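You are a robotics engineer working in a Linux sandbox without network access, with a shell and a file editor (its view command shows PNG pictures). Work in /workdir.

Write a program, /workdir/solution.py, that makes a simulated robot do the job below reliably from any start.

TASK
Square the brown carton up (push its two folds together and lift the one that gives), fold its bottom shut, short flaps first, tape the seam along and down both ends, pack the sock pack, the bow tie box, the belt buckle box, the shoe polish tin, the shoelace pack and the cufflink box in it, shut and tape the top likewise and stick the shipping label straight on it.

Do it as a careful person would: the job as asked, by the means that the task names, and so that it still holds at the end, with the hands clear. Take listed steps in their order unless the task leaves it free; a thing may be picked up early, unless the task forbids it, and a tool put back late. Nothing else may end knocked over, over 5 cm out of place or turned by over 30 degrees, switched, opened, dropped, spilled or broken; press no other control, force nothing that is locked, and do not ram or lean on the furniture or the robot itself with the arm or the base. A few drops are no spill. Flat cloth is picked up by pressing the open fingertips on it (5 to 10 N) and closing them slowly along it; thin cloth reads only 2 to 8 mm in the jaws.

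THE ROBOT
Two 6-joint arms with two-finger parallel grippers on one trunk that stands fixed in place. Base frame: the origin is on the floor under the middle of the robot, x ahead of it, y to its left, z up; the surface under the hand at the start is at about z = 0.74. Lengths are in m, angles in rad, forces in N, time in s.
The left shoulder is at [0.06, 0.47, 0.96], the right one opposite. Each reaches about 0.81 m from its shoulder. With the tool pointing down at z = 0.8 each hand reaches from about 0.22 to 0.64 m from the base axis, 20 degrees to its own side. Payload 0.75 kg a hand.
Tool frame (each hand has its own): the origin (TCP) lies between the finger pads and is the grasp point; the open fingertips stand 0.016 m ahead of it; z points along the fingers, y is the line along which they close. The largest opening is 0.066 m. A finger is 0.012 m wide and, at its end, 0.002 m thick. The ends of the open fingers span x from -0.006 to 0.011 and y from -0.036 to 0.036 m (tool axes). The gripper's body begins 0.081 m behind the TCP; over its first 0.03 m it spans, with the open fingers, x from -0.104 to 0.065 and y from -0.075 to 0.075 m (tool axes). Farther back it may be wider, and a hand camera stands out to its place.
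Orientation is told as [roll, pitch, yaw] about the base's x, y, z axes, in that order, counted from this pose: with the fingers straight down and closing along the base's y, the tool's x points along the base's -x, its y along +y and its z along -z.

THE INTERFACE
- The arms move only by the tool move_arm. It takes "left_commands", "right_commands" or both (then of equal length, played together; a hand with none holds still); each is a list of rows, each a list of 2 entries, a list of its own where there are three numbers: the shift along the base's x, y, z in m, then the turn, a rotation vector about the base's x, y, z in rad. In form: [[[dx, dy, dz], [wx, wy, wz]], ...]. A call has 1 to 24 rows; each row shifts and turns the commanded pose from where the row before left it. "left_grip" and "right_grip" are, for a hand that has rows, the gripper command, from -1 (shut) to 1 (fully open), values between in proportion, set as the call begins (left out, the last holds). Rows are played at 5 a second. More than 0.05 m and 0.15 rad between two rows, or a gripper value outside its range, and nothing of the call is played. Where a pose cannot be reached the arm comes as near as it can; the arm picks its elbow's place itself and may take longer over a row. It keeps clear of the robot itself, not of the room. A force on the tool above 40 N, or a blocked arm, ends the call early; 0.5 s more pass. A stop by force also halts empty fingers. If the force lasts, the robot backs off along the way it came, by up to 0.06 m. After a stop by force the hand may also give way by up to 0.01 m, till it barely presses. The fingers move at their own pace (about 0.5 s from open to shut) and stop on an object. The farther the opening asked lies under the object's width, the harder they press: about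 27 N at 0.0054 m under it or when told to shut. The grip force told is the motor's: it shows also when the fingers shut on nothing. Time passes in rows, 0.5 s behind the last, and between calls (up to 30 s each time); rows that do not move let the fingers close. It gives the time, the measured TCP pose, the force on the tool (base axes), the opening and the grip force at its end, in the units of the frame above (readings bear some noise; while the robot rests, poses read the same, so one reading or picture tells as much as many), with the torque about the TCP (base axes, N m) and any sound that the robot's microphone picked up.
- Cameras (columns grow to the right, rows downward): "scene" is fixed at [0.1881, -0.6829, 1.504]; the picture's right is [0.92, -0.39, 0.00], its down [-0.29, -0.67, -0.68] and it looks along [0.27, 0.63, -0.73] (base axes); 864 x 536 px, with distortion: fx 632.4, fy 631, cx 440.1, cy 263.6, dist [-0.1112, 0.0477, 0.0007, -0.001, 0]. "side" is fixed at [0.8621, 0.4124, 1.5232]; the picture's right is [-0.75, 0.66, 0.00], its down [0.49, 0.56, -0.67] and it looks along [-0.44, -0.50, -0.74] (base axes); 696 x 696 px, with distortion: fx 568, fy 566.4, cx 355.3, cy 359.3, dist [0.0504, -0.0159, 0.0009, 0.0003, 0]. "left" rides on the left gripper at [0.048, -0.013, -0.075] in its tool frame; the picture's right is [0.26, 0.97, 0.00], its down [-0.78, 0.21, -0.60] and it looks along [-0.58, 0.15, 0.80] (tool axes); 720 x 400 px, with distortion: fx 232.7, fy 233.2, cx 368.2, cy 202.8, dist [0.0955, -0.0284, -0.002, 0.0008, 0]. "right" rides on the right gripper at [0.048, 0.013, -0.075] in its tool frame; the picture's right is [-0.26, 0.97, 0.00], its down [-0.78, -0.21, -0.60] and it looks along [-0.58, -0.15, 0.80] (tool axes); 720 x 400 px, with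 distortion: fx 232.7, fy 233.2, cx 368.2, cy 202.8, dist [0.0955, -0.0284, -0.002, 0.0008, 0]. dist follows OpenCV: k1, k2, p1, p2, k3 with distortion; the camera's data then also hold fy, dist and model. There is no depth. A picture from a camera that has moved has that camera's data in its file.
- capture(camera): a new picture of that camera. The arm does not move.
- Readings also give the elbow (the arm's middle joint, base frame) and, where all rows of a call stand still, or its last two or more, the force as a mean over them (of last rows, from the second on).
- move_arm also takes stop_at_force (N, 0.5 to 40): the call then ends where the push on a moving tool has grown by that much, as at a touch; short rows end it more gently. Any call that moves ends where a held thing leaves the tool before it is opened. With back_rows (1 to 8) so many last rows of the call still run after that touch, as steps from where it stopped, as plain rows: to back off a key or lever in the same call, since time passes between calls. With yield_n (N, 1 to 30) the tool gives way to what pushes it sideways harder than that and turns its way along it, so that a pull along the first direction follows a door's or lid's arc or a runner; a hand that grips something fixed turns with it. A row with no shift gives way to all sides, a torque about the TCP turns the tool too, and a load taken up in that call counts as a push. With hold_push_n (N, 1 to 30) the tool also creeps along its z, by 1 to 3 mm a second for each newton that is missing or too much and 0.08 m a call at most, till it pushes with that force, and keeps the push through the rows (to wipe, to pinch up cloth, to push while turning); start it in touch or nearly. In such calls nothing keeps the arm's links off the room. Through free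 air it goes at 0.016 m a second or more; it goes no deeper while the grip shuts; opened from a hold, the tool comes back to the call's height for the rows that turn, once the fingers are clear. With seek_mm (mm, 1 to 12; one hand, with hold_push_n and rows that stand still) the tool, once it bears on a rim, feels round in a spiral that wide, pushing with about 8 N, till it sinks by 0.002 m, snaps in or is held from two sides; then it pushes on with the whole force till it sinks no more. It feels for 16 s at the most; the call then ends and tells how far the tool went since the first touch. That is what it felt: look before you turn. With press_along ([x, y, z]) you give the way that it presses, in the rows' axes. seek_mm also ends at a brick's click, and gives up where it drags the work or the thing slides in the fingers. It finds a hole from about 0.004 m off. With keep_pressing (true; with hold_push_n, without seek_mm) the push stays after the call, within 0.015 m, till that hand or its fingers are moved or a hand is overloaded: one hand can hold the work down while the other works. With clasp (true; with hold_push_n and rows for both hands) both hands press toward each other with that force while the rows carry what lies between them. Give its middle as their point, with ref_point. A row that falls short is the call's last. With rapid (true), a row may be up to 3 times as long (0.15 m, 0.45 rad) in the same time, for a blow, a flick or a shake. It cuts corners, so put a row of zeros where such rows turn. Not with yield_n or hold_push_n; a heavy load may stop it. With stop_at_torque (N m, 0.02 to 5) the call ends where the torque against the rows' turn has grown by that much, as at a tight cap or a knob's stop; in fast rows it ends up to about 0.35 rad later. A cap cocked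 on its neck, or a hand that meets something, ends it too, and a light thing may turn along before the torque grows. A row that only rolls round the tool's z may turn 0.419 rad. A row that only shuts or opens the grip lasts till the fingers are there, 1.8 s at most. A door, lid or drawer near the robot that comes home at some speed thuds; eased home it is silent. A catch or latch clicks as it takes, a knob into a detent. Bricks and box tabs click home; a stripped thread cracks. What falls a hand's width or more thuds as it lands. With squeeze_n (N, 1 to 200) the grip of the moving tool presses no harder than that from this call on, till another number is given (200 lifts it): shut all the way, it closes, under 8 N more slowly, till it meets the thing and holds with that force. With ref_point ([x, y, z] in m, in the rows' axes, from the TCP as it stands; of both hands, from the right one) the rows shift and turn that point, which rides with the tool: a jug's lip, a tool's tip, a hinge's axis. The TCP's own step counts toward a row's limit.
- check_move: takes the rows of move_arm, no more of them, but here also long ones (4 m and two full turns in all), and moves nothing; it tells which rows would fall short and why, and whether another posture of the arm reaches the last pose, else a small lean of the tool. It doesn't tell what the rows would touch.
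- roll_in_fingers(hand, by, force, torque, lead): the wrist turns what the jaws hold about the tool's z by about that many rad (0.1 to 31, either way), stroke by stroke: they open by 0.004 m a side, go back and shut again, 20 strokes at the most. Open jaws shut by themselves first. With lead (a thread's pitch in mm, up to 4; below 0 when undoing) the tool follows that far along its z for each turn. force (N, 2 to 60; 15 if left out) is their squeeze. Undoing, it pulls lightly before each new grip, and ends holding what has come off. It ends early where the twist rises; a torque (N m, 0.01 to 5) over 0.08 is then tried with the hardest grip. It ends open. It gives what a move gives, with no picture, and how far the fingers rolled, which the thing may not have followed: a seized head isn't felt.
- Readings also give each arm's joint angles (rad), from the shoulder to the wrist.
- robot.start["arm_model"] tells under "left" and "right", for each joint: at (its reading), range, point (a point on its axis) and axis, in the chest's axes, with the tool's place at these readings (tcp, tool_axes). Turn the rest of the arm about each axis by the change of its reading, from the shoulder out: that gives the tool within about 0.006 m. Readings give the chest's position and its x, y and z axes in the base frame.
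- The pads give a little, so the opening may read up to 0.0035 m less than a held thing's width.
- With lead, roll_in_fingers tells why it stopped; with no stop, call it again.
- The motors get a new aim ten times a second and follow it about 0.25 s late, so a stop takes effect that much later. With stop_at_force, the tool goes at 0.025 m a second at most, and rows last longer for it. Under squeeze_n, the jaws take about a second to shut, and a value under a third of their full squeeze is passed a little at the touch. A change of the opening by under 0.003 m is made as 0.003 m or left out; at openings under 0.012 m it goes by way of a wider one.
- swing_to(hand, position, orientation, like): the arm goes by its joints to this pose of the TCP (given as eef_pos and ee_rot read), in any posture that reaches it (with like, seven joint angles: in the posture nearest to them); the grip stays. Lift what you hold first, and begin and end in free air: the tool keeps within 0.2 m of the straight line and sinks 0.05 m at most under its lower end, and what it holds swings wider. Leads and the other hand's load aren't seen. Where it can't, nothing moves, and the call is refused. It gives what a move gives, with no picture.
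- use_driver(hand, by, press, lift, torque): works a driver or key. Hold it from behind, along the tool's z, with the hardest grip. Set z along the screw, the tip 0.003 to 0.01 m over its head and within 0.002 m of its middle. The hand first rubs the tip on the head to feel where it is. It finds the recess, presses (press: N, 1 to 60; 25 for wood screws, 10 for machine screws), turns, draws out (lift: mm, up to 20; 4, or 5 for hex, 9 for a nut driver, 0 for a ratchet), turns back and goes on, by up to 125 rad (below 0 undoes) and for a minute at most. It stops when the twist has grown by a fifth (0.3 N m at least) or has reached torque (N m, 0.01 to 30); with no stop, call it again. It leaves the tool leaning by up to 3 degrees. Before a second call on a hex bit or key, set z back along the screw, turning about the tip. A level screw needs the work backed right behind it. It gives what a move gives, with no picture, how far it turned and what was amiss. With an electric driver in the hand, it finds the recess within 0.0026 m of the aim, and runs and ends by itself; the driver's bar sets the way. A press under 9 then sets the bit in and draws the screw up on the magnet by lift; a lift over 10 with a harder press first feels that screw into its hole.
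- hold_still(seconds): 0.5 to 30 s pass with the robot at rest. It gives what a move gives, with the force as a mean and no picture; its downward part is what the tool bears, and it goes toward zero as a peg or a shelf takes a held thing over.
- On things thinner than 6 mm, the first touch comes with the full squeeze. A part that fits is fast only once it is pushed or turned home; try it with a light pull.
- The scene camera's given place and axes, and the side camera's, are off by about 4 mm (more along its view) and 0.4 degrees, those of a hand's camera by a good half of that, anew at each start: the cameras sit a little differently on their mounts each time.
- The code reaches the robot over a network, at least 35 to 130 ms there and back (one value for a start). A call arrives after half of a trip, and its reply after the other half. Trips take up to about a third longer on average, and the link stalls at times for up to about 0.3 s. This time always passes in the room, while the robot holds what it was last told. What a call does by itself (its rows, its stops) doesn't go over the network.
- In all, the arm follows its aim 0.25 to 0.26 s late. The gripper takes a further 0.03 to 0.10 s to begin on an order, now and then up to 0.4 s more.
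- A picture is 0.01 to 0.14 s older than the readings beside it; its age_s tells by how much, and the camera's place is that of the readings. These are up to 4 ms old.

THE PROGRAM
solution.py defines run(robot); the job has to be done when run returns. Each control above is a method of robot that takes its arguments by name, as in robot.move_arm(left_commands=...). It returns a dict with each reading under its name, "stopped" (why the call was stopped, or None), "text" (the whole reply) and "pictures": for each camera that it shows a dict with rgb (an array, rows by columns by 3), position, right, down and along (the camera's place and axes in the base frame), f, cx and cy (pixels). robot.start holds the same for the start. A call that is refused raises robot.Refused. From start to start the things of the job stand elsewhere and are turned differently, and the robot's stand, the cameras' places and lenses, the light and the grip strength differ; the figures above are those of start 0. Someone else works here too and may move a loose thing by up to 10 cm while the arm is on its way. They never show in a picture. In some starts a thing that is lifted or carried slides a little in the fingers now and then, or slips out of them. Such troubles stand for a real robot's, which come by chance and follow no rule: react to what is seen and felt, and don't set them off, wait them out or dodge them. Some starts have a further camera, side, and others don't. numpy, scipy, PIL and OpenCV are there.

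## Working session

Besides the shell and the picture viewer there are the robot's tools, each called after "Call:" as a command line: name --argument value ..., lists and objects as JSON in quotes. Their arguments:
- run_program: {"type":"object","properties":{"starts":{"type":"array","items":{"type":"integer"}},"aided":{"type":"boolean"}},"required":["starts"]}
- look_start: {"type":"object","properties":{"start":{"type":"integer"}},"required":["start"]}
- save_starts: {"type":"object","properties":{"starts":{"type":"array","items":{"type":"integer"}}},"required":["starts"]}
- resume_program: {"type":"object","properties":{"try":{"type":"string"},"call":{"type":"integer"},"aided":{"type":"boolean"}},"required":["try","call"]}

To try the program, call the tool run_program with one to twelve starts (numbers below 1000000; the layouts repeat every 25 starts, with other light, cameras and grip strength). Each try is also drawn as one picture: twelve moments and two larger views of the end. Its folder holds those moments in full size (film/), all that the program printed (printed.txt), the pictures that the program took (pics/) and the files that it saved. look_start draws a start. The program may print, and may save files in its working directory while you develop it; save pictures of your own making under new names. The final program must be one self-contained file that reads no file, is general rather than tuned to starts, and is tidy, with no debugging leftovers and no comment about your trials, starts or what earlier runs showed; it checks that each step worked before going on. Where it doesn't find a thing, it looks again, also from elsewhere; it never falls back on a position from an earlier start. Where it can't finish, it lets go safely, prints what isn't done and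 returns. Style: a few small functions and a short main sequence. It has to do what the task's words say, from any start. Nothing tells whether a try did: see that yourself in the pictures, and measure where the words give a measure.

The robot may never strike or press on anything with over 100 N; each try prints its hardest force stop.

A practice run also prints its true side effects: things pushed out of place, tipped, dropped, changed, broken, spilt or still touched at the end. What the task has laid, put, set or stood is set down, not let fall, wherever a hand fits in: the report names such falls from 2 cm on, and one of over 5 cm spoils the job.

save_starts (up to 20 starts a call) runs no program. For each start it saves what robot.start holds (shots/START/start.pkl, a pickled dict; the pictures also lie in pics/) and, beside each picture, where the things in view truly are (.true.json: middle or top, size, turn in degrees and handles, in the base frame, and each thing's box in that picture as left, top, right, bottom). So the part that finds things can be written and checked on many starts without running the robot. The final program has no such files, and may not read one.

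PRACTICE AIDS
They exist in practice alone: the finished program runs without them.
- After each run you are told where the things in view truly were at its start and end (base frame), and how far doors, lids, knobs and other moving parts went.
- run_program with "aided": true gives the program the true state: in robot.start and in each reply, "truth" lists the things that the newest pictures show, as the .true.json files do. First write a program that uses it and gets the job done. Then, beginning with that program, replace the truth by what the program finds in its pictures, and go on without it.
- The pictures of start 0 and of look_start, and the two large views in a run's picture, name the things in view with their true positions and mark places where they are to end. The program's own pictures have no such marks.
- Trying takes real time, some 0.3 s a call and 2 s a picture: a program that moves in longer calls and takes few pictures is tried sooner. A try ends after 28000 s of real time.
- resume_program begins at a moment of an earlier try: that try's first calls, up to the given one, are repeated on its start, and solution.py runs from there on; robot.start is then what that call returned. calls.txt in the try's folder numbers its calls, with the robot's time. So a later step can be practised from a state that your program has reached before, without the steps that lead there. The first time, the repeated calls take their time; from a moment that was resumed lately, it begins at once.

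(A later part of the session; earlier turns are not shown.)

```bash
cd /workdir; cat src/f_survey.py src/g_goods.py
```

```text
SECTION='Finding one\'s bearings'
ARM_SIGMA=np.array([.015,.015,.015,.05,.05,.04]+[.008]*6+[.002]*3+[.004]*3); SCENE_SIGMA=np.array([.005]*3+[.006]*3)
ALL_ROUND=[(0.10,0,0.33,0),(0.12,0.1,0.28,1.3),(0.22,0.12,0.24,0.3),(0.26,0,0.22,0),(0.22,-0.12,0.24,-0.3),(0.12,-0.1,0.28,-1.3),(0,0,0.27,-2.2)]
SPYING=[(0.04,0.06,0.32,0),(0.06,-0.06,0.32,1.2)]
GRID=np.moveaxis(np.mgrid[0.2:0.699:0.005,-0.7:0.699:0.005,TABLE+0.002:TABLE+0.1:0.02],0,-1)
class Job:
    """The robot and what it knows about the table."""
    def __init__(s,robot):
        s.rig=Rig(robot); s.box=None; s.gun=None; s.label=None; s.goods=[]; s.packed=[]; s.carried=None; s.clutter=[]
    def around(s,*but):
        """Everything on the table as solids, but for some things."""
        things=[thing for thing in (s.gun,s.label,*s.goods) if thing and thing.place is not None and thing not in but]
        return s.clutter+[solid for thing in things for solid in thing.solids()]+(s.box.boards() if s.box and s.box not in but else [])
    def large(s,but):
        """The solids that may hide a thing or be taken for it."""
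        return s.box.boards()+[solid for thing in (s.gun,s.label) if thing.place is not None and thing is not but for solid in thing.solids()]
    def look_at_box(s,corner_range=4,flap_range=10,hands=SIDE,or_else=()):
        """Find the carton again, if need be from more sides, as it is thought to be or else in one of some other states."""
        target=spot(s.box.place,s.box.rim()*0.7 if s.box.upright else 0.08*np.sin(s.box.corner)); views=[]; boxes=[s.box,*or_else]
        for stands in ([(0.27,0.12,0.25,0),(0.27,-0.12,0.25,0)],[(0.18,0,0.33,0),(0.35,0,0.2,0)]):
            for hand in hands: views+=look(s.rig,s.rig.arms[hand],target,stands,s.around()); s.park(s.rig.arms[hand])
            views.append(s.rig.shoot('scene')); scores=[box.find(views,corner_range,flap_range) for box in boxes]
            if any(scores): s.box=boxes[np.argmax(scores)]; return
            corner_range*=3; flap_range*=2
        raise Trouble('the carton does not look as it should')
    def box_moved(s):
        """Whether the carton, seen from where the hands are, has been moved since it was last looked at."""
        box=copy.deepcopy(s.box); found=box.find([s.rig.shoot(name) for name in ('scene',*SIDE)],0.1,0.1)
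        return found and norm((box.place-s.box.place)*[1,1,0.15])>0.012
    def look_for(s,thing,arm,from_above=False):
        """Find a thing again from where the hand is, and failing that from further places; tells how far it has moved."""
        before=thing.place; views=look(s.rig,arm,spot(before,thing.patch[1]),SPYING,s.around()) if from_above else [s.rig.shoot(arm.name)]; views.append(s.rig.shoot('scene'))
        for k,shift in enumerate(((0,0),(0,0.15),(0,-0.15),(-0.1,0),(0.1,0),(0,0.3),(0,-0.3),(0,0))):
            if thing.find(views,s.large(thing),s.edge,0.14 if k<2 else 1): return norm(thing.place[:2]-before[:2])+(k>0)
            views+=look(s.rig,arm,spot(before[:2]+shift),SPYING,s.around())
        raise Trouble(f'the {thing.name} is lost')
    def park(s,*arms):
        for arm in arms or s.rig.arms.values(): travel(s.rig,arm,PARK,s.around())
def find_flat(views):
    """The flat carton's rough place."""
    def parts(x): return [(CARD,[corners((spot(x,0.005),rz(x[2]),[TALL/2+FLAP,(LONG+SHORT)/2,0.001]))])]
    guesses=[(*xy,heading) for view in views for xy in view.blobs(CARD,0,0.02,0.2) for heading in rad([-60,-30,0,30,60,90])]
    place,share=match(views,parts,guesses,[0.02,0.02,0.1])
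    if share<0.5: return None
    return Carton([*place[:2],wrap(place[2],np.pi)],corner=FLAT)
def calibrate(rig,box,views):
    """Find the errors of both arms and of the cameras, and the flat carton's place, from its outline in all the views."""
    share_of={'left':slice(3,21),'right':slice(21,39),'scene':slice(39,45)}
    def model(x): return box.boards(np.r_[x[:3],FLAT,np.zeros(4)]),[view.correct(x[share_of[view.name]]) for view in views]
    x,share=fit_outline(np.r_[box.place,np.zeros(42)],np.r_[0.02,0.02,0.05,ARM_SIGMA,ARM_SIGMA,SCENE_SIGMA],model,(35,20,8,4,3))
    if share>0.6: box.place=x[:3]; rig.left.errors,rig.right.errors,rig.scene_errors=(x[part] for part in share_of.values())
    return share>0.6
def get_bearings(job):
    rig=job.rig; views=[View(rig,name,rig.reply['pictures'][name]) for name in ('scene',*SIDE)]; job.park()
    for attempt in range(3):
        views+=[rig.shoot('scene')]; box=find_flat(views); middle=spot(box.place if box else (0.45,0.15-0.3*attempt)); views=[]
        for arm in (rig.right,rig.left): views+=look(rig,arm,middle,ALL_ROUND,[]); job.park(arm)
        views+=[rig.shoot('scene')]
        if box and calibrate(rig,box,views): job.box=box; return views
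    raise Trouble('the flat carton was not found')
def look_over(job):
    rig=job.rig; views=[]
    for arm,targets in ((rig.right,[(0.5,-0.55)]),(rig.left,[(0.38,0),(0.58,0.05),(0.58,0.25),(0.38,0.2),(0.38,0.4),(0.58,0.45)])):
        for target in targets: views+=look(rig,arm,spot(target),SPYING,job.around())
        job.park(arm)
    return views
def survey(job):
    views=get_bearings(job); views+=look_over(job); take_stock(job,views)
def take_stock(job,views):
    heights=carve(views); job.edge=GRID[np.argmax((heights[:,40:-40]==0).mean(1)>0.3),0,0,0]; job.gun,job.label,job.goods=Gun(),Label(),shopping_list()
    for thing in (job.gun,job.label,*job.goods):
        if not thing.find(views,job.large(thing),job.edge): raise Trouble(f'the {thing.name} was not found')
    map_clutter(job,heights)
def carve(views):
    """For each spot of the grid, the height up to which no two views show the bare table through it."""
    points=GRID.reshape(-1,3); votes=0
    for view in views:
        _,saturation,value=view.hsv(); votes+=view.sees(points)&(view.sample(((saturation<0.13)&(value>0.6)).astype(np.float32),points)>0.9)
    return 0.02*np.cumprod(votes.reshape(GRID.shape[:3])<2,axis=2).sum(2)
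def map_clutter(job,heights):
    """Whatever else stands on the table, as blocks."""
    floor=GRID[:,:,0].reshape(-1,3); job.clutter=[]; heights[GRID[:,:,0,0]<job.edge+0.01]=0
    for middle,M,half in job.around(): heights[gaps(np.column_stack([floor,np.full(len(floor),0.014)]),stack([(spot(middle),M,half)])).reshape(heights.shape)<0]=0
    tiles=(heights*ndimage.binary_opening(heights>0,np.ones((2,2)))).reshape(50,2,140,2).max((1,3))
    while tiles.any():
        i,j=np.argwhere(tiles)[0]; height=tiles[i,j]; wide=np.argmin(np.append(tiles[i,j:]==height,False)); deep=np.argmin(np.append((tiles[i:,j:j+wide]==height).all(1),False))
        low=np.array([0.1975+0.01*i,-0.7025+0.01*j,TABLE]); job.clutter.append(block(low,low+[0.01*deep,0.01*wide,height])); tiles[i:i+deep,j:j+wide]=0
SECTION='Handling the goods'
LEAN=rad(24); LEANS=rad([24,12,36,48])
def opening(width): return float(min(1,2*width/0.066-1))
def back_off(pose,far): return pose[0]-pose[1][:,2]*far,pose[1]
def grasp(good,foot,K,lean):
    """Hand pose that holds a good by its upper half; foot is the middle of its underside, K its axes."""
    M=K@ry(-lean)@DOWN; return foot+K@Z*(good.size[2]-0.007)-M@[0.001,0,0.009],M
def gape(good,spin):
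    """The gripper command that clears a good; one that is grasped askew turns as the fingers close."""
    skew=0 if good.round else abs(wrap(spin,np.pi/2)); return opening(good.size[1]/np.cos(skew)+0.022*np.tan(skew)+0.016)
def grasp_room(arm,good,place,spin,lean,stacked): return room_for(arm,grasp(good,spot(place),rz(place[2]+spin),lean),stacked,gape(good,spin))
def grasps(arm,good,place,leans,stacked):
    """Room, spin and lean of the grasps of a good at that place, the roomiest first."""
    spins=np.arange(0,6.28,np.pi/6 if good.round else np.pi/2 if good.size[0]<0.055 else np.pi); most=(0.06-good.size[1])*20
    return sorted([(grasp_room(arm,good,place,spin+skew,lean,stacked)-0.005*abs(lean-LEAN)-0.006*abs(skew),spin+skew,lean)
                   for lean in leans for spin in spins for skew in np.array([0,-0.5,0.5,-1,1])*most],reverse=True)
def slide(rig,arm,start,goal,solids):
    """Press the shut fingertips on the top of something and draw it along; tells whether the arm could do that."""
    stacked=stack(solids); choices=[]
    for lean,roll in rad([(10,80),(20,80),(30,80),(38,80),(30,45),(40,45)]):
        for M in [rz(heading)@ry(-lean)@DOWN@rz(side*roll) for heading in np.arange(0,6.28,np.pi/8) for side in (1,-1)]:
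            ends=[poke(point,Z,M) for point in (start,goal)]; choices.append((min(room_for(arm,pose,stacked,-1) for pose in ends)-0.012*abs(lean-0.45),ends))
    for room,(first,last) in sorted(choices,key=lambda choice:-choice[0]):
        if room<-0.006: break
        try: q=posture(arm,[raised(arm,first,0.05),first,last,raised(arm,last,0.05)])
        except Unreachable: continue
        travel(rig,arm,q,solids,-1); rig.steer(**{arm.name:[up(first,0.02),up(first,0.006)]}); points=np.linspace(first[0],last[0],2+int(norm(goal-start)/0.025))
        rig.servo(**{arm.name:[((point,first[1]),2*(k>1)*unit(goal-start)-5*Z,Z) for k,point in enumerate([points[0],*points,points[-1]])]})
        arm.relax(); rig.go(**{arm.name:[up(last,0.01),raised(arm,last,0.05)]})
        return True
    return False
def free_up(job,arm,good,leans):
    """Slide a good the shortest free way to where it can be grasped; tells whether there is one."""
    solids=job.around(good); stacked=stack(solids); top=spot(good.place,good.size[2]); ways=[rz(heading)@X for heading in np.arange(0,6.28,np.pi/8)]
    for far in np.arange(0.015,0.25,0.015):
        ways=[way for way in ways if 0.04<(top+way*far)[0]-job.edge<0.4 and footing(good.solids(good.place+way*far)[0],solids)>0.004]
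        for room,*way in sorted([(grasps(arm,good,good.place+way*far,leans,stacked)[0][0],*way) for way in ways],reverse=True):
            if room<0.004: break
            for hand in job.rig.arms.values():
                if slide(job.rig,hand,top,top+np.array(way)*far,solids): good.place=good.place+np.array(way)*far; job.park(job.rig.right); return True
    return False
def grasp_way(arm,good,spin,lean):
    """From where the hand's camera sees a good, down on to it, and up with it."""
    pose=grasp(good,spot(good.place),rz(good.place[2]+spin),lean); return [back_off(pose,0.09),raised(arm,pose,0.03),pose,raised(arm,pose,0.07)]
def plan_grasp(job,arm,good,leans):
    for room,spin,lean in grasps(arm,good,good.place,leans,stack(job.around(good))):
        if room<-0.003: break
        try: return posture(arm,grasp_way(arm,good,spin,lean),lambda path:np.abs(path[:,[3,5]]).max()<2.85),spin,lean
        except Unreachable: continue
def holding(rig,arm,good): return abs(rig.width(arm)+0.002-good.size[1])<0.009
def take(job,arm,good,leans):
    """Pick a good up from the table; returns the lean of the grasp, or None if other things leave no room for it."""
    rig=job.rig
    for _ in range(8):
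        plan=plan_grasp(job,arm,good,leans)
        if not plan:
            if arm is rig.right or not (free_up(job,arm,good,leans) or pass_over(job,good,leans)): return None
            job.look_for(good,arm); continue
        q,spin,lean=plan; heading=good.place[2]; wide=gape(good,spin); travel(rig,arm,q,job.around(),wide); moved=job.look_for(good,arm)
        turned=0 if good.round else wrap(good.place[2]-heading,np.pi/2 if good.size[0]<0.055 else np.pi); spin+=heading+turned-good.place[2]
        way=grasp_way(arm,good,spin,lean)
        if moved>0.012 or abs(turned)>0.2 or not arm.can_track(way[1:]): continue
        rig.steer(**{arm.name:way[1:3]}); rig.settle(arm); rig.grip(arm,opening(good.size[1]+0.004)); rig.grip(arm,-1); arm.relax()
        if holding(rig,arm,good) and rig.go(**{arm.name:way[3]}) and holding(rig,arm,good):
            arm.held=np.array([[*ry(lean)@[x*(good.size[0]/2-0.015),0,good.size[2]/2-0.007]+Z*0.009,0.026] for x in (-1,0,1)]); job.carried=arm,good,way; return lean
        good.take_width(rig.width(arm)+0.002); rig.grip(arm,wide); rig.go(**{arm.name:way[0]}); job.look_for(good,arm)
    raise Trouble(f'the {good.name} could not be picked up')
def set_down(job,arm,good,way):
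    """Bring the held good down a way, let it go and come back; tells whether it was held to the end."""
    rig=job.rig; travel(rig,arm,way,job.around(good))
    if holding(rig,arm,good) and not rig.steer(**{arm.name:way[1:]}) and 'out of reach' in rig.reply['text']: raise Unreachable(f'the {good.name} cannot be set down there')
    held=holding(rig,arm,good); arm.let_go(); job.carried=None; arm.relax(); rig.grip(arm,opening(good.size[1]+0.014))
    rig.go(0.02,**{arm.name:[pose for pose in way[::-1] if pose[0][2]>arm.pose()[0][2]+0.005] or way[0]}); return held
def put_back(job):
    """Set the carried good down where it was taken from."""
    arm,good,way=job.carried; set_down(job,arm,good,way[:3])
def area(place,low,high): middle,_,half=block([*low,0],[*high,0.1]); return spot(place)+rz(place[2])@middle,rz(place[2]),half
def free_place(job,arm,good,zone,lean):
    """A place outside the zone at which a good has room, can be grasped again, and leaves room for the fingers at the others."""
    fingers=[area(other.place,[-0.015,-other.size[1]/2-0.012],[0.015,other.size[1]/2+0.012]) for other in job.goods if other is not good and not other.round]
    solids=job.around(good,job.box)+zone+fingers; stacked=stack(job.around(good,job.box)+Carton(BENCH,True,True).boards()); places=[]
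    grid=np.mgrid[job.edge+0.035:job.edge+0.4:0.012,-0.1:0.5:0.012].reshape(2,-1).T
    grid=grid[norm(grid-shoulder(arm.name)[:2])>0.27]
    for xy in grid[gaps(np.array([[*spot(xy,0.003),good.size[1]/2+0.006] for xy in grid]),stack(solids)).min(1)>0]:
        away=np.arctan2(*(xy-shoulder(arm.name)[:2])[::-1])
        for place in [np.r_[xy,away+turn] for turn in rad([0,-25,25,-50,50,-80,80])]:
            room=min(footing(good.solids(place)[0],solids),0.012)
            if room>0.004: places.append((min(room,*[grasp_room(arm,good,place,0,each,stacked) for each in {lean,LEAN}])-0.02*norm(xy-good.place[:2])-0.002*abs(place[2]-away),place))
    if not places or max(room for room,_ in places)<-0.008: raise Trouble(f'there is no room to put the {good.name} aside')
    return max(places,key=lambda entry:entry[0])[1]
def move_to(job,arm,good,place,lean):
    pose=grasp(good,spot(place),rz(place[2]),lean)
    if set_down(job,arm,good,[back_off(pose,0.09),raised(arm,pose,0.03),up(pose,0.001)]): good.place=place
    job.look_for(good,arm); job.park(arm)
def put_aside(job,good,zone):
    """Move a good out of a zone; tells whether there was room to pick it up."""
    arm=job.rig.left; lean=take(job,arm,good,LEANS)
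    if lean is not None: move_to(job,arm,good,free_place(job,arm,good,zone,lean),lean)
    return lean is not None
def pass_over(job,good,leans):
    """Have the right hand bring a good to where the left one can grasp it; tells whether it could."""
    left,right=job.rig.left,job.rig.right; solids=job.around(good); stacked=stack(solids); plan=plan_grasp(job,right,good,LEANS)
    places=np.mgrid[job.edge+0.045:0.55:0.02,-0.15:0.2:0.02,0.4:1.3:0.4].reshape(3,-1).T
    for place in places[np.argsort(-places[:,1])] if plan else ():
        if footing(good.solids(place)[0],solids)>0.008 and grasp_room(right,good,place,0,plan[2],stacked)>0.003 and grasps(left,good,place,leans,stacked)[0][0]>0.003:
            job.park(left); lean=take(job,right,good,[plan[2]])
            if lean is not None: move_to(job,right,good,place,lean)
            return lean is not None
    return False
def make_way(job,good,zone):
    """Put a neighbour of a hemmed-in good further off."""
    away=np.arctan2(*(good.place[:2]-shoulder('left')[:2])[::-1]); zone=zone+[area([*good.place[:2],away],[-0.16,-0.08],[0.07,0.08])]
    near=sorted([other for other in job.goods if other is not good and footing(other.solids()[0],zone[-1:])<0],key=lambda other:norm(other.place[:2]-good.place[:2]))
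    if not any(put_aside(job,other,zone) for other in near): raise Trouble(f'there is no room to grasp the {good.name}')
def clear(job,zone):
    """Put aside the goods that lie in a zone or where the carton is worked on, and if possible those that it would hide."""
    left=job.rig.left; zone=zone+[area(BENCH,[-0.11,-0.145],[0.11,0.145]),area(LYING,[-0.155,-0.14],[0.075,0.14])]
    later=stack(job.around(job.box,*job.goods)+Carton(BENCH,True,True).boards())
    for _ in range(16):
        inside=[good for good in job.goods if footing(good.solids()[0],zone)<0]
        hidden=[good for good in job.goods if good not in inside and good.place[1]<0.12 and grasps(left,good,good.place,[LEAN],later)[0][0]<-0.002]
        inside.sort(key=lambda good:-min(grasps(left,good,good.place,[LEAN],stack(job.around(good)))[0][0],0.003)-0.001*good.size[0])
        if any(put_aside(job,good,zone) for good in inside+hidden): continue
        if not inside: return
        make_way(job,inside[0],zone)
    raise Trouble('the goods could not be put out of the way')
def stow_way(arm,box,good,level):
    """The way down on to a good's stack in the middle of the carton, where the short flaps do not sweep."""
    K=rz(box.place[2]); tilted=K@ry(-good.row*good.tilt)@rz(-np.pi/2); edge=spot(box.place,level)+K@X*good.row*(0.036-good.size[1]/2)
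    pose=grasp(good,edge+tilted@Y*good.row*good.size[1]/2,tilted,LEAN); top=box.rim()+FLAP+0.02-level
    return [raised(arm,pose,top),raised(arm,pose,top/2),up(pose,0.025),up(pose,0.002)]
def is_packed(job,good):
    """Whether the left hand's camera, looking down into the carton, finds the good's paint there."""
    rig=job.rig; box=job.box; inside=stack([area(box.place,[-SHORT/2,-LONG/2],[SHORT/2,LONG/2])]); level=stack_level(job,good)+good.size[2]
    for view in look(rig,rig.left,spot(box.place,level),[(0.05,0,0.25,0)],job.around()):
        if any(gaps(np.array([[*spot(xy,0.01),0]]),inside)[0,0]<0 for xy in view.blobs(good.paint,level,good.patch[2],0.012)): return True
    return False
def stack_level(job,good): return 0.009+sum(other.size[2] for other in job.packed if other.row==good.row)
def stow(job,good):
    arm=job.rig.left
    for _ in range(7):
        if take(job,arm,good,[LEAN]) is None:
            zone=[area(job.box.place,[-0.11,-0.145],[0.11,0.145])]
            if not put_aside(job,good,zone): make_way(job,good,zone)
            continue
        held=set_down(job,arm,good,stow_way(arm,job.box,good,stack_level(job,good)))
        if held or is_packed(job,good): return
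        job.look_for(good,arm)
    raise Trouble(f'the {good.name} could not be packed')
def pack(job):
    while job.goods: stow(job,job.goods[0]); job.packed.append(job.goods.pop(0))
    job.look_at_box()
```

```bash
cd /workdir; cat src/d_vision.py src/e_things.py
```

```text
SECTION='Seeing'
NOTE="Paints: hue and its spread (degrees), then the ranges of saturation and of brightness against the table's."
CARD=(32,10,0.2,1.1,0.12,9); BLUE=(212,8,0.3,1.1,0.12,9); ORANGE=(33,7,0.53,1.1,0.12,9); WHITE=(0,180,-1,0.14,1.03,9); DARK=(0,180,-1,1.1,-1,0.5)
LIGHT=(0,180,-1,0.2,0.7,9); PRINT='grey print on a light ground'
def table_grey(rgb):
    """The colour that the grey table has in a picture."""
    some=cv2.GaussianBlur(rgb,(0,0),0.7)[::4,::4].reshape(-1,3)+2.; red,green,blue=np.log(some).T
    grey=some[(np.abs(red-blue-0.08)<0.25)&(np.abs(red+blue-2*green)<0.16)&(some[:,1]>70)]
    return np.float32(np.median(grey[grey[:,1]>=np.percentile(grey[:,1],60)],0) if len(grey)>100 else [150,146,137])
class View:
    """A picture, and where its camera was once the errors of the arm and of the mount are allowed for."""
    def __init__(s,rig,name,picture):
        s.name=name; s.rgb=picture['rgb']; s.grey=table_grey(s.rgb); s.size=np.array(s.rgb.shape[1::-1]); s.maps={}
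        s.focus=np.array([picture['f'],picture.get('fy',picture['f'])]); s.centre=np.array([picture['cx'],picture['cy']]); s.dist=np.array(picture.get('dist',[0]*5),float)
        s.mount=np.array(picture['position']),tool(picture['along'],np.array(picture['down'])); s.arm=rig.arms.get(name)
        if s.arm: p,M=told_pose(rig.reply,name); s.q=s.arm.read(rig.reply); s.mount=(s.mount[0]-p)@M,M.T@s.mount[1]
        s.correct(s.arm.errors if s.arm else rig.scene_errors); s.ignore([])
    def correct(s,errors):
        p,M=s.arm.pose(s.q,errors) if s.arm else (np.zeros(3),np.eye(3))
        s.position=p+M@(s.mount[0]+errors[-6:-3]); s.axes=M@rv(errors[-3:])@s.mount[1]; return s
    def project(s,points):
        local=(np.atleast_2d(points)-s.position)@s.axes; x,y=local[:,:2].T/local[:,2]; k1,k2,p1,p2,k3=s.dist; r=np.minimum(x*x+y*y,3); g=1+k1*r+k2*r*r+k3*r**3
        return np.column_stack([x*g+2*p1*x*y+p2*(r+2*x*x),y*g+p1*(r+2*y*y)+2*p2*x*y])*s.focus+s.centre
    def sees(s,points):
        ahead=(points-s.position)@s.axes[:,2]>0.02; return ahead&(np.abs(s.project(points)-s.size/2)<s.size/2-4).all(1)
    def rays(s,pixels):
        flat=((pixels-s.centre)/s.focus).reshape(-1,1,2); flat=cv2.undistortPointsIter(flat,np.eye(3),s.dist,None,None,(3,30,1e-8))[:,0]
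        return np.column_stack([flat,np.ones(len(flat))])@s.axes.T
    def sample(s,picture,points): return ndimage.map_coordinates(picture,s.project(points).T[::-1],order=1)
    def colour(s): return (cv2.GaussianBlur(s.rgb.astype(np.float32),(0,0),0.7)+2)/s.grey
    def hsv(s):
        """Hue, saturation, and brightness against that of the table near by."""
        hue,saturation,value=cv2.split(cv2.cvtColor(s.colour(),cv2.COLOR_RGB2HSV)); grey=((saturation<0.12)&(value>0.55))[::4,::4]; coarse=value[::4,::4]; level=1
        for limit in (0.45,0.2,0.12,0.08):
            weight=np.float32(grey&(np.abs(coarse/level-1)<limit)); level=(ndimage.gaussian_filter(weight*coarse,14)+0.01)/(ndimage.gaussian_filter(weight,14)+0.01)
        return hue,saturation,value/cv2.resize(level,value.shape[::-1])
    def likeness(s,paint):
        """How much each pixel speaks for (up to 100) or against (down to -100) a paint; the dark robot says nothing."""
        if paint not in s.maps:
            hue,saturation,value=s.hsv()
            def disc(size): return cv2.getStructuringElement(cv2.MORPH_ELLIPSE,[2*round(size*s.focus[0]/max(s.position[2]-TABLE,0.1)/2)+3]*2)
            def closed(picture,size): return cv2.morphologyEx(picture,cv2.MORPH_CLOSE,disc(size))
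            if paint==PRINT:
                ground=closed(value,0.005); plain=cv2.erode(ramp(saturation,0.2,0.14)*ramp(value,0.25,0.35),np.ones((5,5)))
                ink=(ground-value)*ramp(ground,0.8,0.9)*plain; like=closed(ramp(ink/np.maximum(cv2.dilate(ink,disc(0.03)),0.2),0.25,0.45),0.021)
            else:
                shade,spread,pale,deep,dim,bright=paint; like=ramp(np.abs(wrap(hue-shade,360)),spread+5,spread)*ramp(np.minimum(value-dim,bright-value),-0.03,0.03)
                like=closed(like*ramp(np.minimum(saturation-pale,deep-saturation),-0.05,0.05),0.003)
            s.maps=dict(list(s.maps.items())[-1:]); s.maps[paint]=np.int8(100*(like-(1-like)*(1-(value<0.42)*ramp(saturation,0.35,0.25))))
        return s.maps[paint]
    def card_edges(s):
        """A map whose steps are the carton's outline, and where the robot hides that outline."""
        if 'edges' not in s.maps:
            colour=s.colour(); red,green,blue=cv2.split(np.log(colour)); value=colour.max(2)
            card=ramp(red-blue,0.1,0.4)*ramp(np.abs(green-0.6*red-0.4*blue),0.22,0.14); dark=((value<0.42)&(card<0.6))|(value<0.16)
            s.maps['edges']=np.uint8(255*np.maximum(card,ramp(value,0.55,0.25))),cv2.dilate(cv2.morphologyEx(dark.astype(np.uint8),cv2.MORPH_OPEN,np.ones((7,7))),np.ones((5,5)))
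        return s.maps['edges']
    def mask(s,hulls):
        """The picture of some convex hulls, and the slices of the whole picture that it covers."""
        shapes=[np.clip(s.project(points),-2000,2000) for points in hulls if ((points-s.position)@s.axes[:,2]).min()>0.01] or [np.full((3,2),-9.)]
        low=np.clip(np.vstack(shapes).min(0).astype(int)-1,0,s.size-1); high=np.clip(np.vstack(shapes).max(0).astype(int)+3,low+1,s.size); mask=np.zeros((high-low)[::-1],np.uint8)
        for shape in shapes: cv2.fillConvexPoly(mask,cv2.convexHull(((shape-low)*16).astype(np.int32)),255,cv2.LINE_AA,4)
        return mask/np.float32(255),np.s_[low[1]:high[1],low[0]:high[0]]
    def ignore(s,solids):
        """From now on, leave out the pixels in which these solids show."""
        mask,window=s.mask(map(corners,solids)); s.heed=np.ones(s.size[::-1],bool); s.heed[window]=mask<0.5
    def blobs(s,paint,height,least,most):
        """Where the patches of a paint with an area between least and most lie, if they are that high above the table."""
        _,_,stats,middles=cv2.connectedComponentsWithStats((s.likeness(paint)*s.heed>20).astype(np.uint8))
        rays=s.rays(np.nan_to_num(middles)); depth=(TABLE+height-s.position[2])/rays[:,2]; points=s.position+rays*depth[:,None]; area=stats[:,4]*(depth/s.focus[0])**2
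        return list(points[(depth>0)&(area>least)&(area<most)&(points[:,0]>0.2)&(points[:,0]<0.8)&(np.abs(points[:,1])<0.75),:2][:20])
    def cover(s,paint,hulls,weight=1):
        """Sum of a paint's likeness over the picture of some convex hulls, and the area of that picture; a weight of -1 cuts a hole."""
        mask,window=s.mask(hulls); like=s.likeness(paint)[window]*s.heed[window]*mask; return weight*like.sum()/100,weight*np.abs(like).sum()/100
def drum(middle,radius,half): return np.array([[radius*np.cos(a),radius*np.sin(a),z] for a in np.arange(24)*np.pi/12 for z in (-half,half)])+middle
def agreement(views,parts):
    """How many more pixels speak for the parts (paint, hulls) than against them, and that as a share."""
    score,area=np.sum([view.cover(*part) for view in views for part in parts],0); return score,score/max(area,100)
def match(views,model,guesses,steps,keep=2):
    """The parameters near the best guesses at which a model's parts fit the views best, and how well they fit the clearest views."""
    def cost(x): return -agreement(views,model(x))[0]
    found=[minimize(cost,x,method='Nelder-Mead',options=dict(initial_simplex=np.vstack([x,x+np.diag(steps)]),xatol=0.04*min(steps),fatol=5,maxfev=60*len(x))) for x in sorted(map(np.array,guesses),key=cost)[:keep]]
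    if not found: return None,-1
    x=min(found,key=lambda result:result.fun).x; return x,agreement(sorted(views,key=lambda view:agreement([view],model(x)))[-4:],model(x))[1]
def struck(view,pixels,solids):
    """Whether the rays through some pixels meet any of the solids."""
    rays=view.rays(pixels); hit=np.zeros(len(rays),bool)
    for middle,M,half in solids:
        way=rays@M+1e-12; start=(view.position-middle)@M; enter=((-np.sign(way)*half-start)/way).max(1)
        hit|=(enter>0)&(enter<((np.sign(way)*half-start)/way).min(1))
    return hit
def points_on(solids,which,local):
    middles,axes,_=stack(solids); return middles[which]+np.einsum('nij,nj->ni',axes[which],local)
def outline(view,solids):
    """Points on the outline of some boards: which board, where on it, the pixel, and the outward normal."""
    samples=[]
    for k,(_,_,half) in enumerate(solids):
        for axis in (0,1):
            shares=np.linspace(-1,1,int(half[axis]/0.004)+2)[1:-1]
            samples+=[[k,*half*np.insert([a,b],axis,share),axis] for a in (-1.,1.) for b in (-1,1) for share in shares]
    samples=np.array(samples); samples=samples[view.sees(points_on(solids,samples[:,0].astype(int),samples[:,1:4]))]; which,local=samples[:,0].astype(int),samples[:,1:4]
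    if not len(which): return which,local,np.zeros((0,2)),np.zeros((0,2))
    pixels=view.project(points_on(solids,which,local)); along=view.project(points_on(solids,which,local+0.001*np.eye(3)[samples[:,4].astype(int)]))-pixels
    normals=along[:,::-1]*[1,-1]/(norm(along)[:,None]+1e-9); ahead,behind=(struck(view,pixels+side*normals,solids) for side in (0.3,-0.3))
    normals[ahead]*=-1; keep=(ahead!=behind)&~struck(view,pixels+4*normals,solids)
    return which[keep],local[keep],pixels[keep],normals[keep]
def seek_edges(view,pixels,normals,reach):
    """For each pixel: whether it is in sight, whether the card ends within reach along its normal, and where."""
    steps=np.arange(-reach-4,reach+5); line=(pixels[:,None]+steps[None,:,None]*normals[:,None]).transpose(2,0,1)[::-1]; card,hidden=view.card_edges()
    card=ndimage.map_coordinates(card,line,float,order=1,mode='nearest')/255; hidden=ndimage.map_coordinates(hidden,line,order=0,cval=1)
    fall=ndimage.correlate1d(card,[.25]*4+[0]+[-.25]*4)[:,4:-4]*(1-ndimage.maximum_filter1d(hidden,9)[:,4:-4]); best=(fall-0.25*np.abs(steps[4:-4])/reach).argmax(1)
    weight=np.maximum(-np.diff(card),0)*(np.abs(steps[:-1]+0.5-steps[best+4,None])<2.6); offset=weight@(steps[:-1]+0.5)/(weight.sum(1)+1e-6)
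    return hidden[:,reach+4]==0,(fall[np.arange(len(best)),best]>0.5)&(weight.sum(1)>0.3),pixels+offset[:,None]*normals
def fit_outline(guess,sigma,model,reaches):
    """Fit a model, which gives boards and views, to the card's outline; also tells the share of the outline that agrees."""
    x=guess
    for reach in reaches:
        solids,views=model(x); found=[]; in_sight=0
        for view in views:
            which,local,pixels,normals=outline(view,solids); seen,there,edges=seek_edges(view,pixels,normals,reach)
            found.append((which[there],local[there],edges[there],normals[there])); in_sight+=seen.sum()
        def misses(x):
            solids,views=model(x)
            return np.concatenate([((view.project(points_on(solids,which,local))-edges)*normals).sum(1) for view,(which,local,edges,normals) in zip(views,found)])
        def cost(x):
            miss=misses(x)/max(reach/4,0.8); return np.r_[0.5*np.sign(miss)*np.sqrt(np.log1p(miss**2)),(x-guess)/sigma]
        x=least_squares(cost,x,x_scale=sigma,max_nfev=12).x
    return x,(np.abs(misses(x))<2).sum()/max(in_sight,50)
def view_pose(arm,target,eye,roll):
    """Tool pose whose camera, at the eye, has the target a little above the fingers."""
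    M=tool(target-eye,np.cross(Z,target-shoulder(arm.name)))@rz(roll)@ry(0.3); return eye-M@[0.048,0.013*SIDE[arm.name],-0.075],M
def look(rig,arm,target,stands,solids):
    """Views of a target from some stands (back, aside, above, roll), moved along the line of sight where need be."""
    ahead=unit((target-shoulder(arm.name))*[1,1,0]); views=[]
    for back,aside,above,roll in stands:
        for more in (0,0.04,-0.04,0.08,-0.08,0.12,-0.12,0.16,0.2,0.25,0.3,0.35):
            eye=np.minimum(target-ahead*(back+more)+np.cross(Z,ahead)*aside+Z*above,[0.54,1,2])
            try:
                q=arm.solve(view_pose(arm,target,eye,roll),WRISTS[0])
                if q[2]>0.8 and min(gaps(body(arm,q),stack(ROOM+solids)).min(),own_room(body(arm,q))+0.012)>0.02: travel(rig,arm,q,solids); views.append(rig.shoot(arm.name)); break
            except Unreachable: continue
    return views
SECTION='The things of the job'
LONG=0.24; SHORT=0.17; TALL=0.106; FLAP=0.085; BOARD=0.0035; FLAT=rad(2.2)
class Carton:
    """The carton, lying on a long wall or upright. Its place is that of the middle of its walls; its flaps are those at the
    end to be worked on, in degrees inward, and at the other end they stand straight until that end is sealed."""
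    def __init__(s,place,upright=False,sealed=False,corner=np.pi/2):
        s.place=np.array(place,float); s.upright=upright; s.sealed=sealed; s.corner=corner; s.flaps=np.zeros(4)
    def rim(s): return TALL+(BOARD if s.sealed else FLAP+0.001)
    def at(s,point,M=np.eye(3)):
        """A pose given from the middle of the upper rim, with x across the seam and y along it."""
        K=rz(s.place[2]); return spot(s.place,s.rim())+K@point,K@M
    def state(s): return np.r_[s.place,s.corner,rad(s.flaps)]
    def boards(s,state=None):
        """The four walls and the eight flaps as solids."""
        state=s.state() if state is None else state; K=rz(state[2])@ry(s.upright*np.pi/2); across=np.array([0,-np.cos(state[3]),np.sin(state[3])])*SHORT/2
        middle=spot(state,s.rim()-TALL/2 if s.upright else BOARD+across[2]); folds=[-across-Y*LONG/2,-across+Y*LONG/2,across+Y*LONG/2,across-Y*LONG/2]; boards=[]
        for k in range(4):
            a,b=folds[k],folds[(k+1)%4]; along=unit(b-a); inward=np.cross(X,along); wall=(a+b-inward*BOARD)/2; half=TALL/2-k%2*0.004
            boards.append((wall,X,along,[half,norm(b-a)/2,BOARD/2]))
            for end,angle in ((-1,state[4+k]),(1,s.sealed*np.pi/2)):
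                out=end*X*np.cos(angle)+inward*np.sin(angle); boards.append((wall+end*half*X+out*FLAP/2,out,along,[FLAP/2,norm(b-a)/2-0.002-k%2*0.001,BOARD/2]))
        return [(middle+K@centre,K@np.column_stack([x,y,np.cross(x,y)]),np.array(half)) for centre,x,y,half in boards]
    def find(s,views,corner_range,flap_range):
        """Take the carton's state from the views and tell how much card that explains, or 0 if its outline does not fit.
        The ranges tell by how many degrees its folds may have changed."""
        def parts(x): return [(CARD,list(map(corners,s.boards(np.r_[x,s.state()[len(x):]]))))]
        n=4 if corner_range>10 else 3
        guesses=[s.state()[:n]]+[np.r_[*s.place[:2],heading,s.corner][:n] for heading in s.place[2]+rad([-40,-20,20,40])]
        guesses+=[np.r_[xy,guess[2:]] for guess in guesses for view in views for xy in view.blobs(CARD,s.boards()[3][0][2]-TABLE,0.012,0.3)]
        for view in views: view.ignore([])
        state=np.r_[match(views,parts,guesses,[0.015,0.015,0.1,0.2][:n],1)[0],s.state()[n:]]
        for k in range(4,8):
            changes=np.arange(-1,1.1,0.25)*rad(flap_range); scores=[agreement(views,parts(state+np.eye(8)[k]*change))[0]-300*abs(change) for change in changes]
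            state[k]+=changes[np.argmax(scores)]
        sigma=np.r_[0.02,0.02,0.1,rad([min(corner_range,8)]+[min(flap_range,8)]*4)]; state,share=fit_outline(state,sigma,lambda x:(s.boards(x),views),(20,12,7,4,3))
        if share<0.5: return 0
        s.place,s.corner,s.flaps=state[:3],state[3],np.degrees(state[4:]); return max(agreement(views,parts(state))[0],1)
class Thing:
    """Something that lies on the table and is known by the paints of its parts."""
    place=None
    def frame(s,place=None):
        place=s.place if place is None else place; return spot(place),rz(place[2])
    def solids(s,place=None):
        p,K=s.frame(place); return [(p+K@middle,K,half) for middle,_,half in s.blocks]
    def painted(s,place):
        p,K=s.frame(place); return [(paint,[p+points@K.T],weight) for paint,points,weight in s.parts]
    def fit(s,views,allowed):
        """The place that fits the views best, among the allowed ones, and how well."""
        spots={tuple((xy/0.02).round()):xy for view in views for xy in view.blobs(*s.patch) if allowed(xy)}; spots=sorted(spots.values(),key=lambda xy:-s.patch_score(views,xy))[:4]
        guesses=[(*xy,heading) for xy in spots for heading in s.headings]+([] if s.place is None else [s.place])
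        if not guesses: return None,0
        place,_=match(views,s.painted,guesses,[0.005,0.005,0.1]); return match(views,s.painted,[place]+[(*place[:2],heading) for heading in s.headings],[0.003,0.003,0.1])
    def patch_score(s,views,xy): return agreement(views,[(s.patch[0],[drum(spot(xy,s.patch[1]),0.016,0)])])[0]
    def find(s,views,others,edge,reach=np.inf):
        """Take the thing's place from the views, if they show it beyond the table's edge and within reach of where it was."""
        def allowed(xy): return edge+0.005<xy[0]<0.72 and (s.place is None or norm(xy-s.place[:2])<reach)
        for view in views: view.ignore(others)
        place,share=s.fit(views,allowed); found=share>0.3 and allowed(place[:2])
        if found: s.place=place
        return found
class Gun(Thing):
    """The tape gun. Its place is that of its roll, with x along the handle to the front; `roller` is from there."""
    name='tape gun'; home=None; patch=BLUE,0.053,0.001,0.008; headings=np.arange(0,6.2,0.26); roller=np.array([0.103,-0.059,0.029])
    handle=corners(block([-0.192,-0.036,0.013],[-0.062,-0.014,0.045])); roll=drum(Z*0.029,0.0535,0.024); hub=drum(Z*0.053,0.037,0.001)
    parts=[(BLUE,handle,1),(ORANGE,roll,1),(ORANGE,hub,-1),(BLUE,hub,1)]
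    blocks=[block([-x,-y,0],[x,y,0.056]) for x,y in ((0.054,0.022),(0.04,0.04),(0.022,0.054))]+[block([-0.195,-0.04,0],[-0.04,-0.01,0.047]),block([0.03,-0.072,0],[0.115,-0.03,0.058])]
class Label(Thing):
    """The label on its feeder. Its place is that of its middle, with x pointing away from its free end."""
    name='label'; skew=None; size=np.array([0.114,0.076]); height=0.075; patch=WHITE,height,0.002,0.012; headings=np.arange(0,6.2,0.35)
    blocks=[block([-0.034,-0.059,0],[0.086,0.059,height]),block([*-size/2,height-0.001],[*size/2,height+0.001])]
    parts=[(DARK,corners(blocks[0]),1),(DARK,corners(blocks[1]),-1),(LIGHT,corners(blocks[1]),1)]
class Good(Thing):
    """One of the things to pack, with the stack (row) that it goes on and how far the hand tilts to get it there."""
    def __init__(s,name,paint,size,row,tilt):
        s.name=name; s.paint=paint; s.row=row; s.tilt=rad(tilt); s.round='tin' in name; s.lay(size)
    def lay(s,size):
        """Take the thing to lie with this length, width and height."""
        s.size=np.array(size); s.blocks=[(Z*size[2]/2,np.eye(3),s.size/2)]; s.patch=s.paint,size[2],size[0]*size[1]/8,0.012
        hull=drum(Z*size[2]/2,size[0]/2,size[2]/2) if s.round else corners(s.blocks[0])
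        s.parts=[(s.paint,hull[1::2]*[0.75,0.52,1] if s.paint==PRINT else hull,1)]
        s.headings=[0] if s.round else np.arange(0,3.1,0.26)
    def fit(s,views,allowed):
        place,share=super().fit(views,allowed); return s.by_outline(views,place) if s.paint==PRINT and share>0.2 else place,share
    def by_outline(s,views,place):
        """The place close by at which the top is brighter than what shows beside it, along most of its outline."""
        rim=np.array([np.roll([side,along],axis) for axis in (0,1) for side in (-1,1) for along in np.linspace(-0.85,0.85,8)])
        places=place+np.mgrid[-0.012:0.013:0.002,-0.012:0.013:0.002,0:3.14:0.06].reshape(3,-1).T; turned=np.exp(1j*places[:,2:]); score=0
        def ring(out):
            xy=places[:,:2]@[[1],[1j]]+turned*((rim*s.size[:2]/2+out*np.trunc(rim))@[1,1j]); return np.column_stack([xy.real.ravel(),xy.imag.ravel(),np.full(xy.size,TABLE+s.size[2])])
        rings=ring(-0.0015),ring(0.0015)
        for view in sorted(views,key=lambda view:agreement([view],s.painted(place)))[-4:]:
            inside,outside=(view.sample(np.log(view.colour()[:,:,1]),points) for points in rings); score+=ramp(inside-outside,0,0.06).reshape(len(places),-1).sum(1)
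        return places[np.argmax(score)]
    def take_width(s,width):
        """If the jaws have found it as wide as it should be high, it has tipped on to its side."""
        if abs(width-s.size[2])<0.004 and not s.round: s.lay(s.size[[0,2,1]])
def shopping_list():
    """The goods in the order in which they build two low stacks."""
    return [Good('bow tie box',(0,10,0.3,0.9,0.15,9),[0.085,0.048,0.026],-1,15),Good('sock pack',(186,12,0.22,0.9,0.15,9),[0.085,0.05,0.038],1,14),
            Good('shoelace pack',(47,6,0.42,1.1,0.3,9),[0.075,0.034,0.02],-1,11),Good('belt buckle box',PRINT,[0.056,0.05,0.024],1,8),
            Good('cufflink box',(225,8,0.28,0.9,0.15,9),[0.05,0.044,0.03],-1,6),Good('shoe polish tin',(135,22,0.18,0.9,0.1,9),[0.053,0.053,0.022],1,5)]
```

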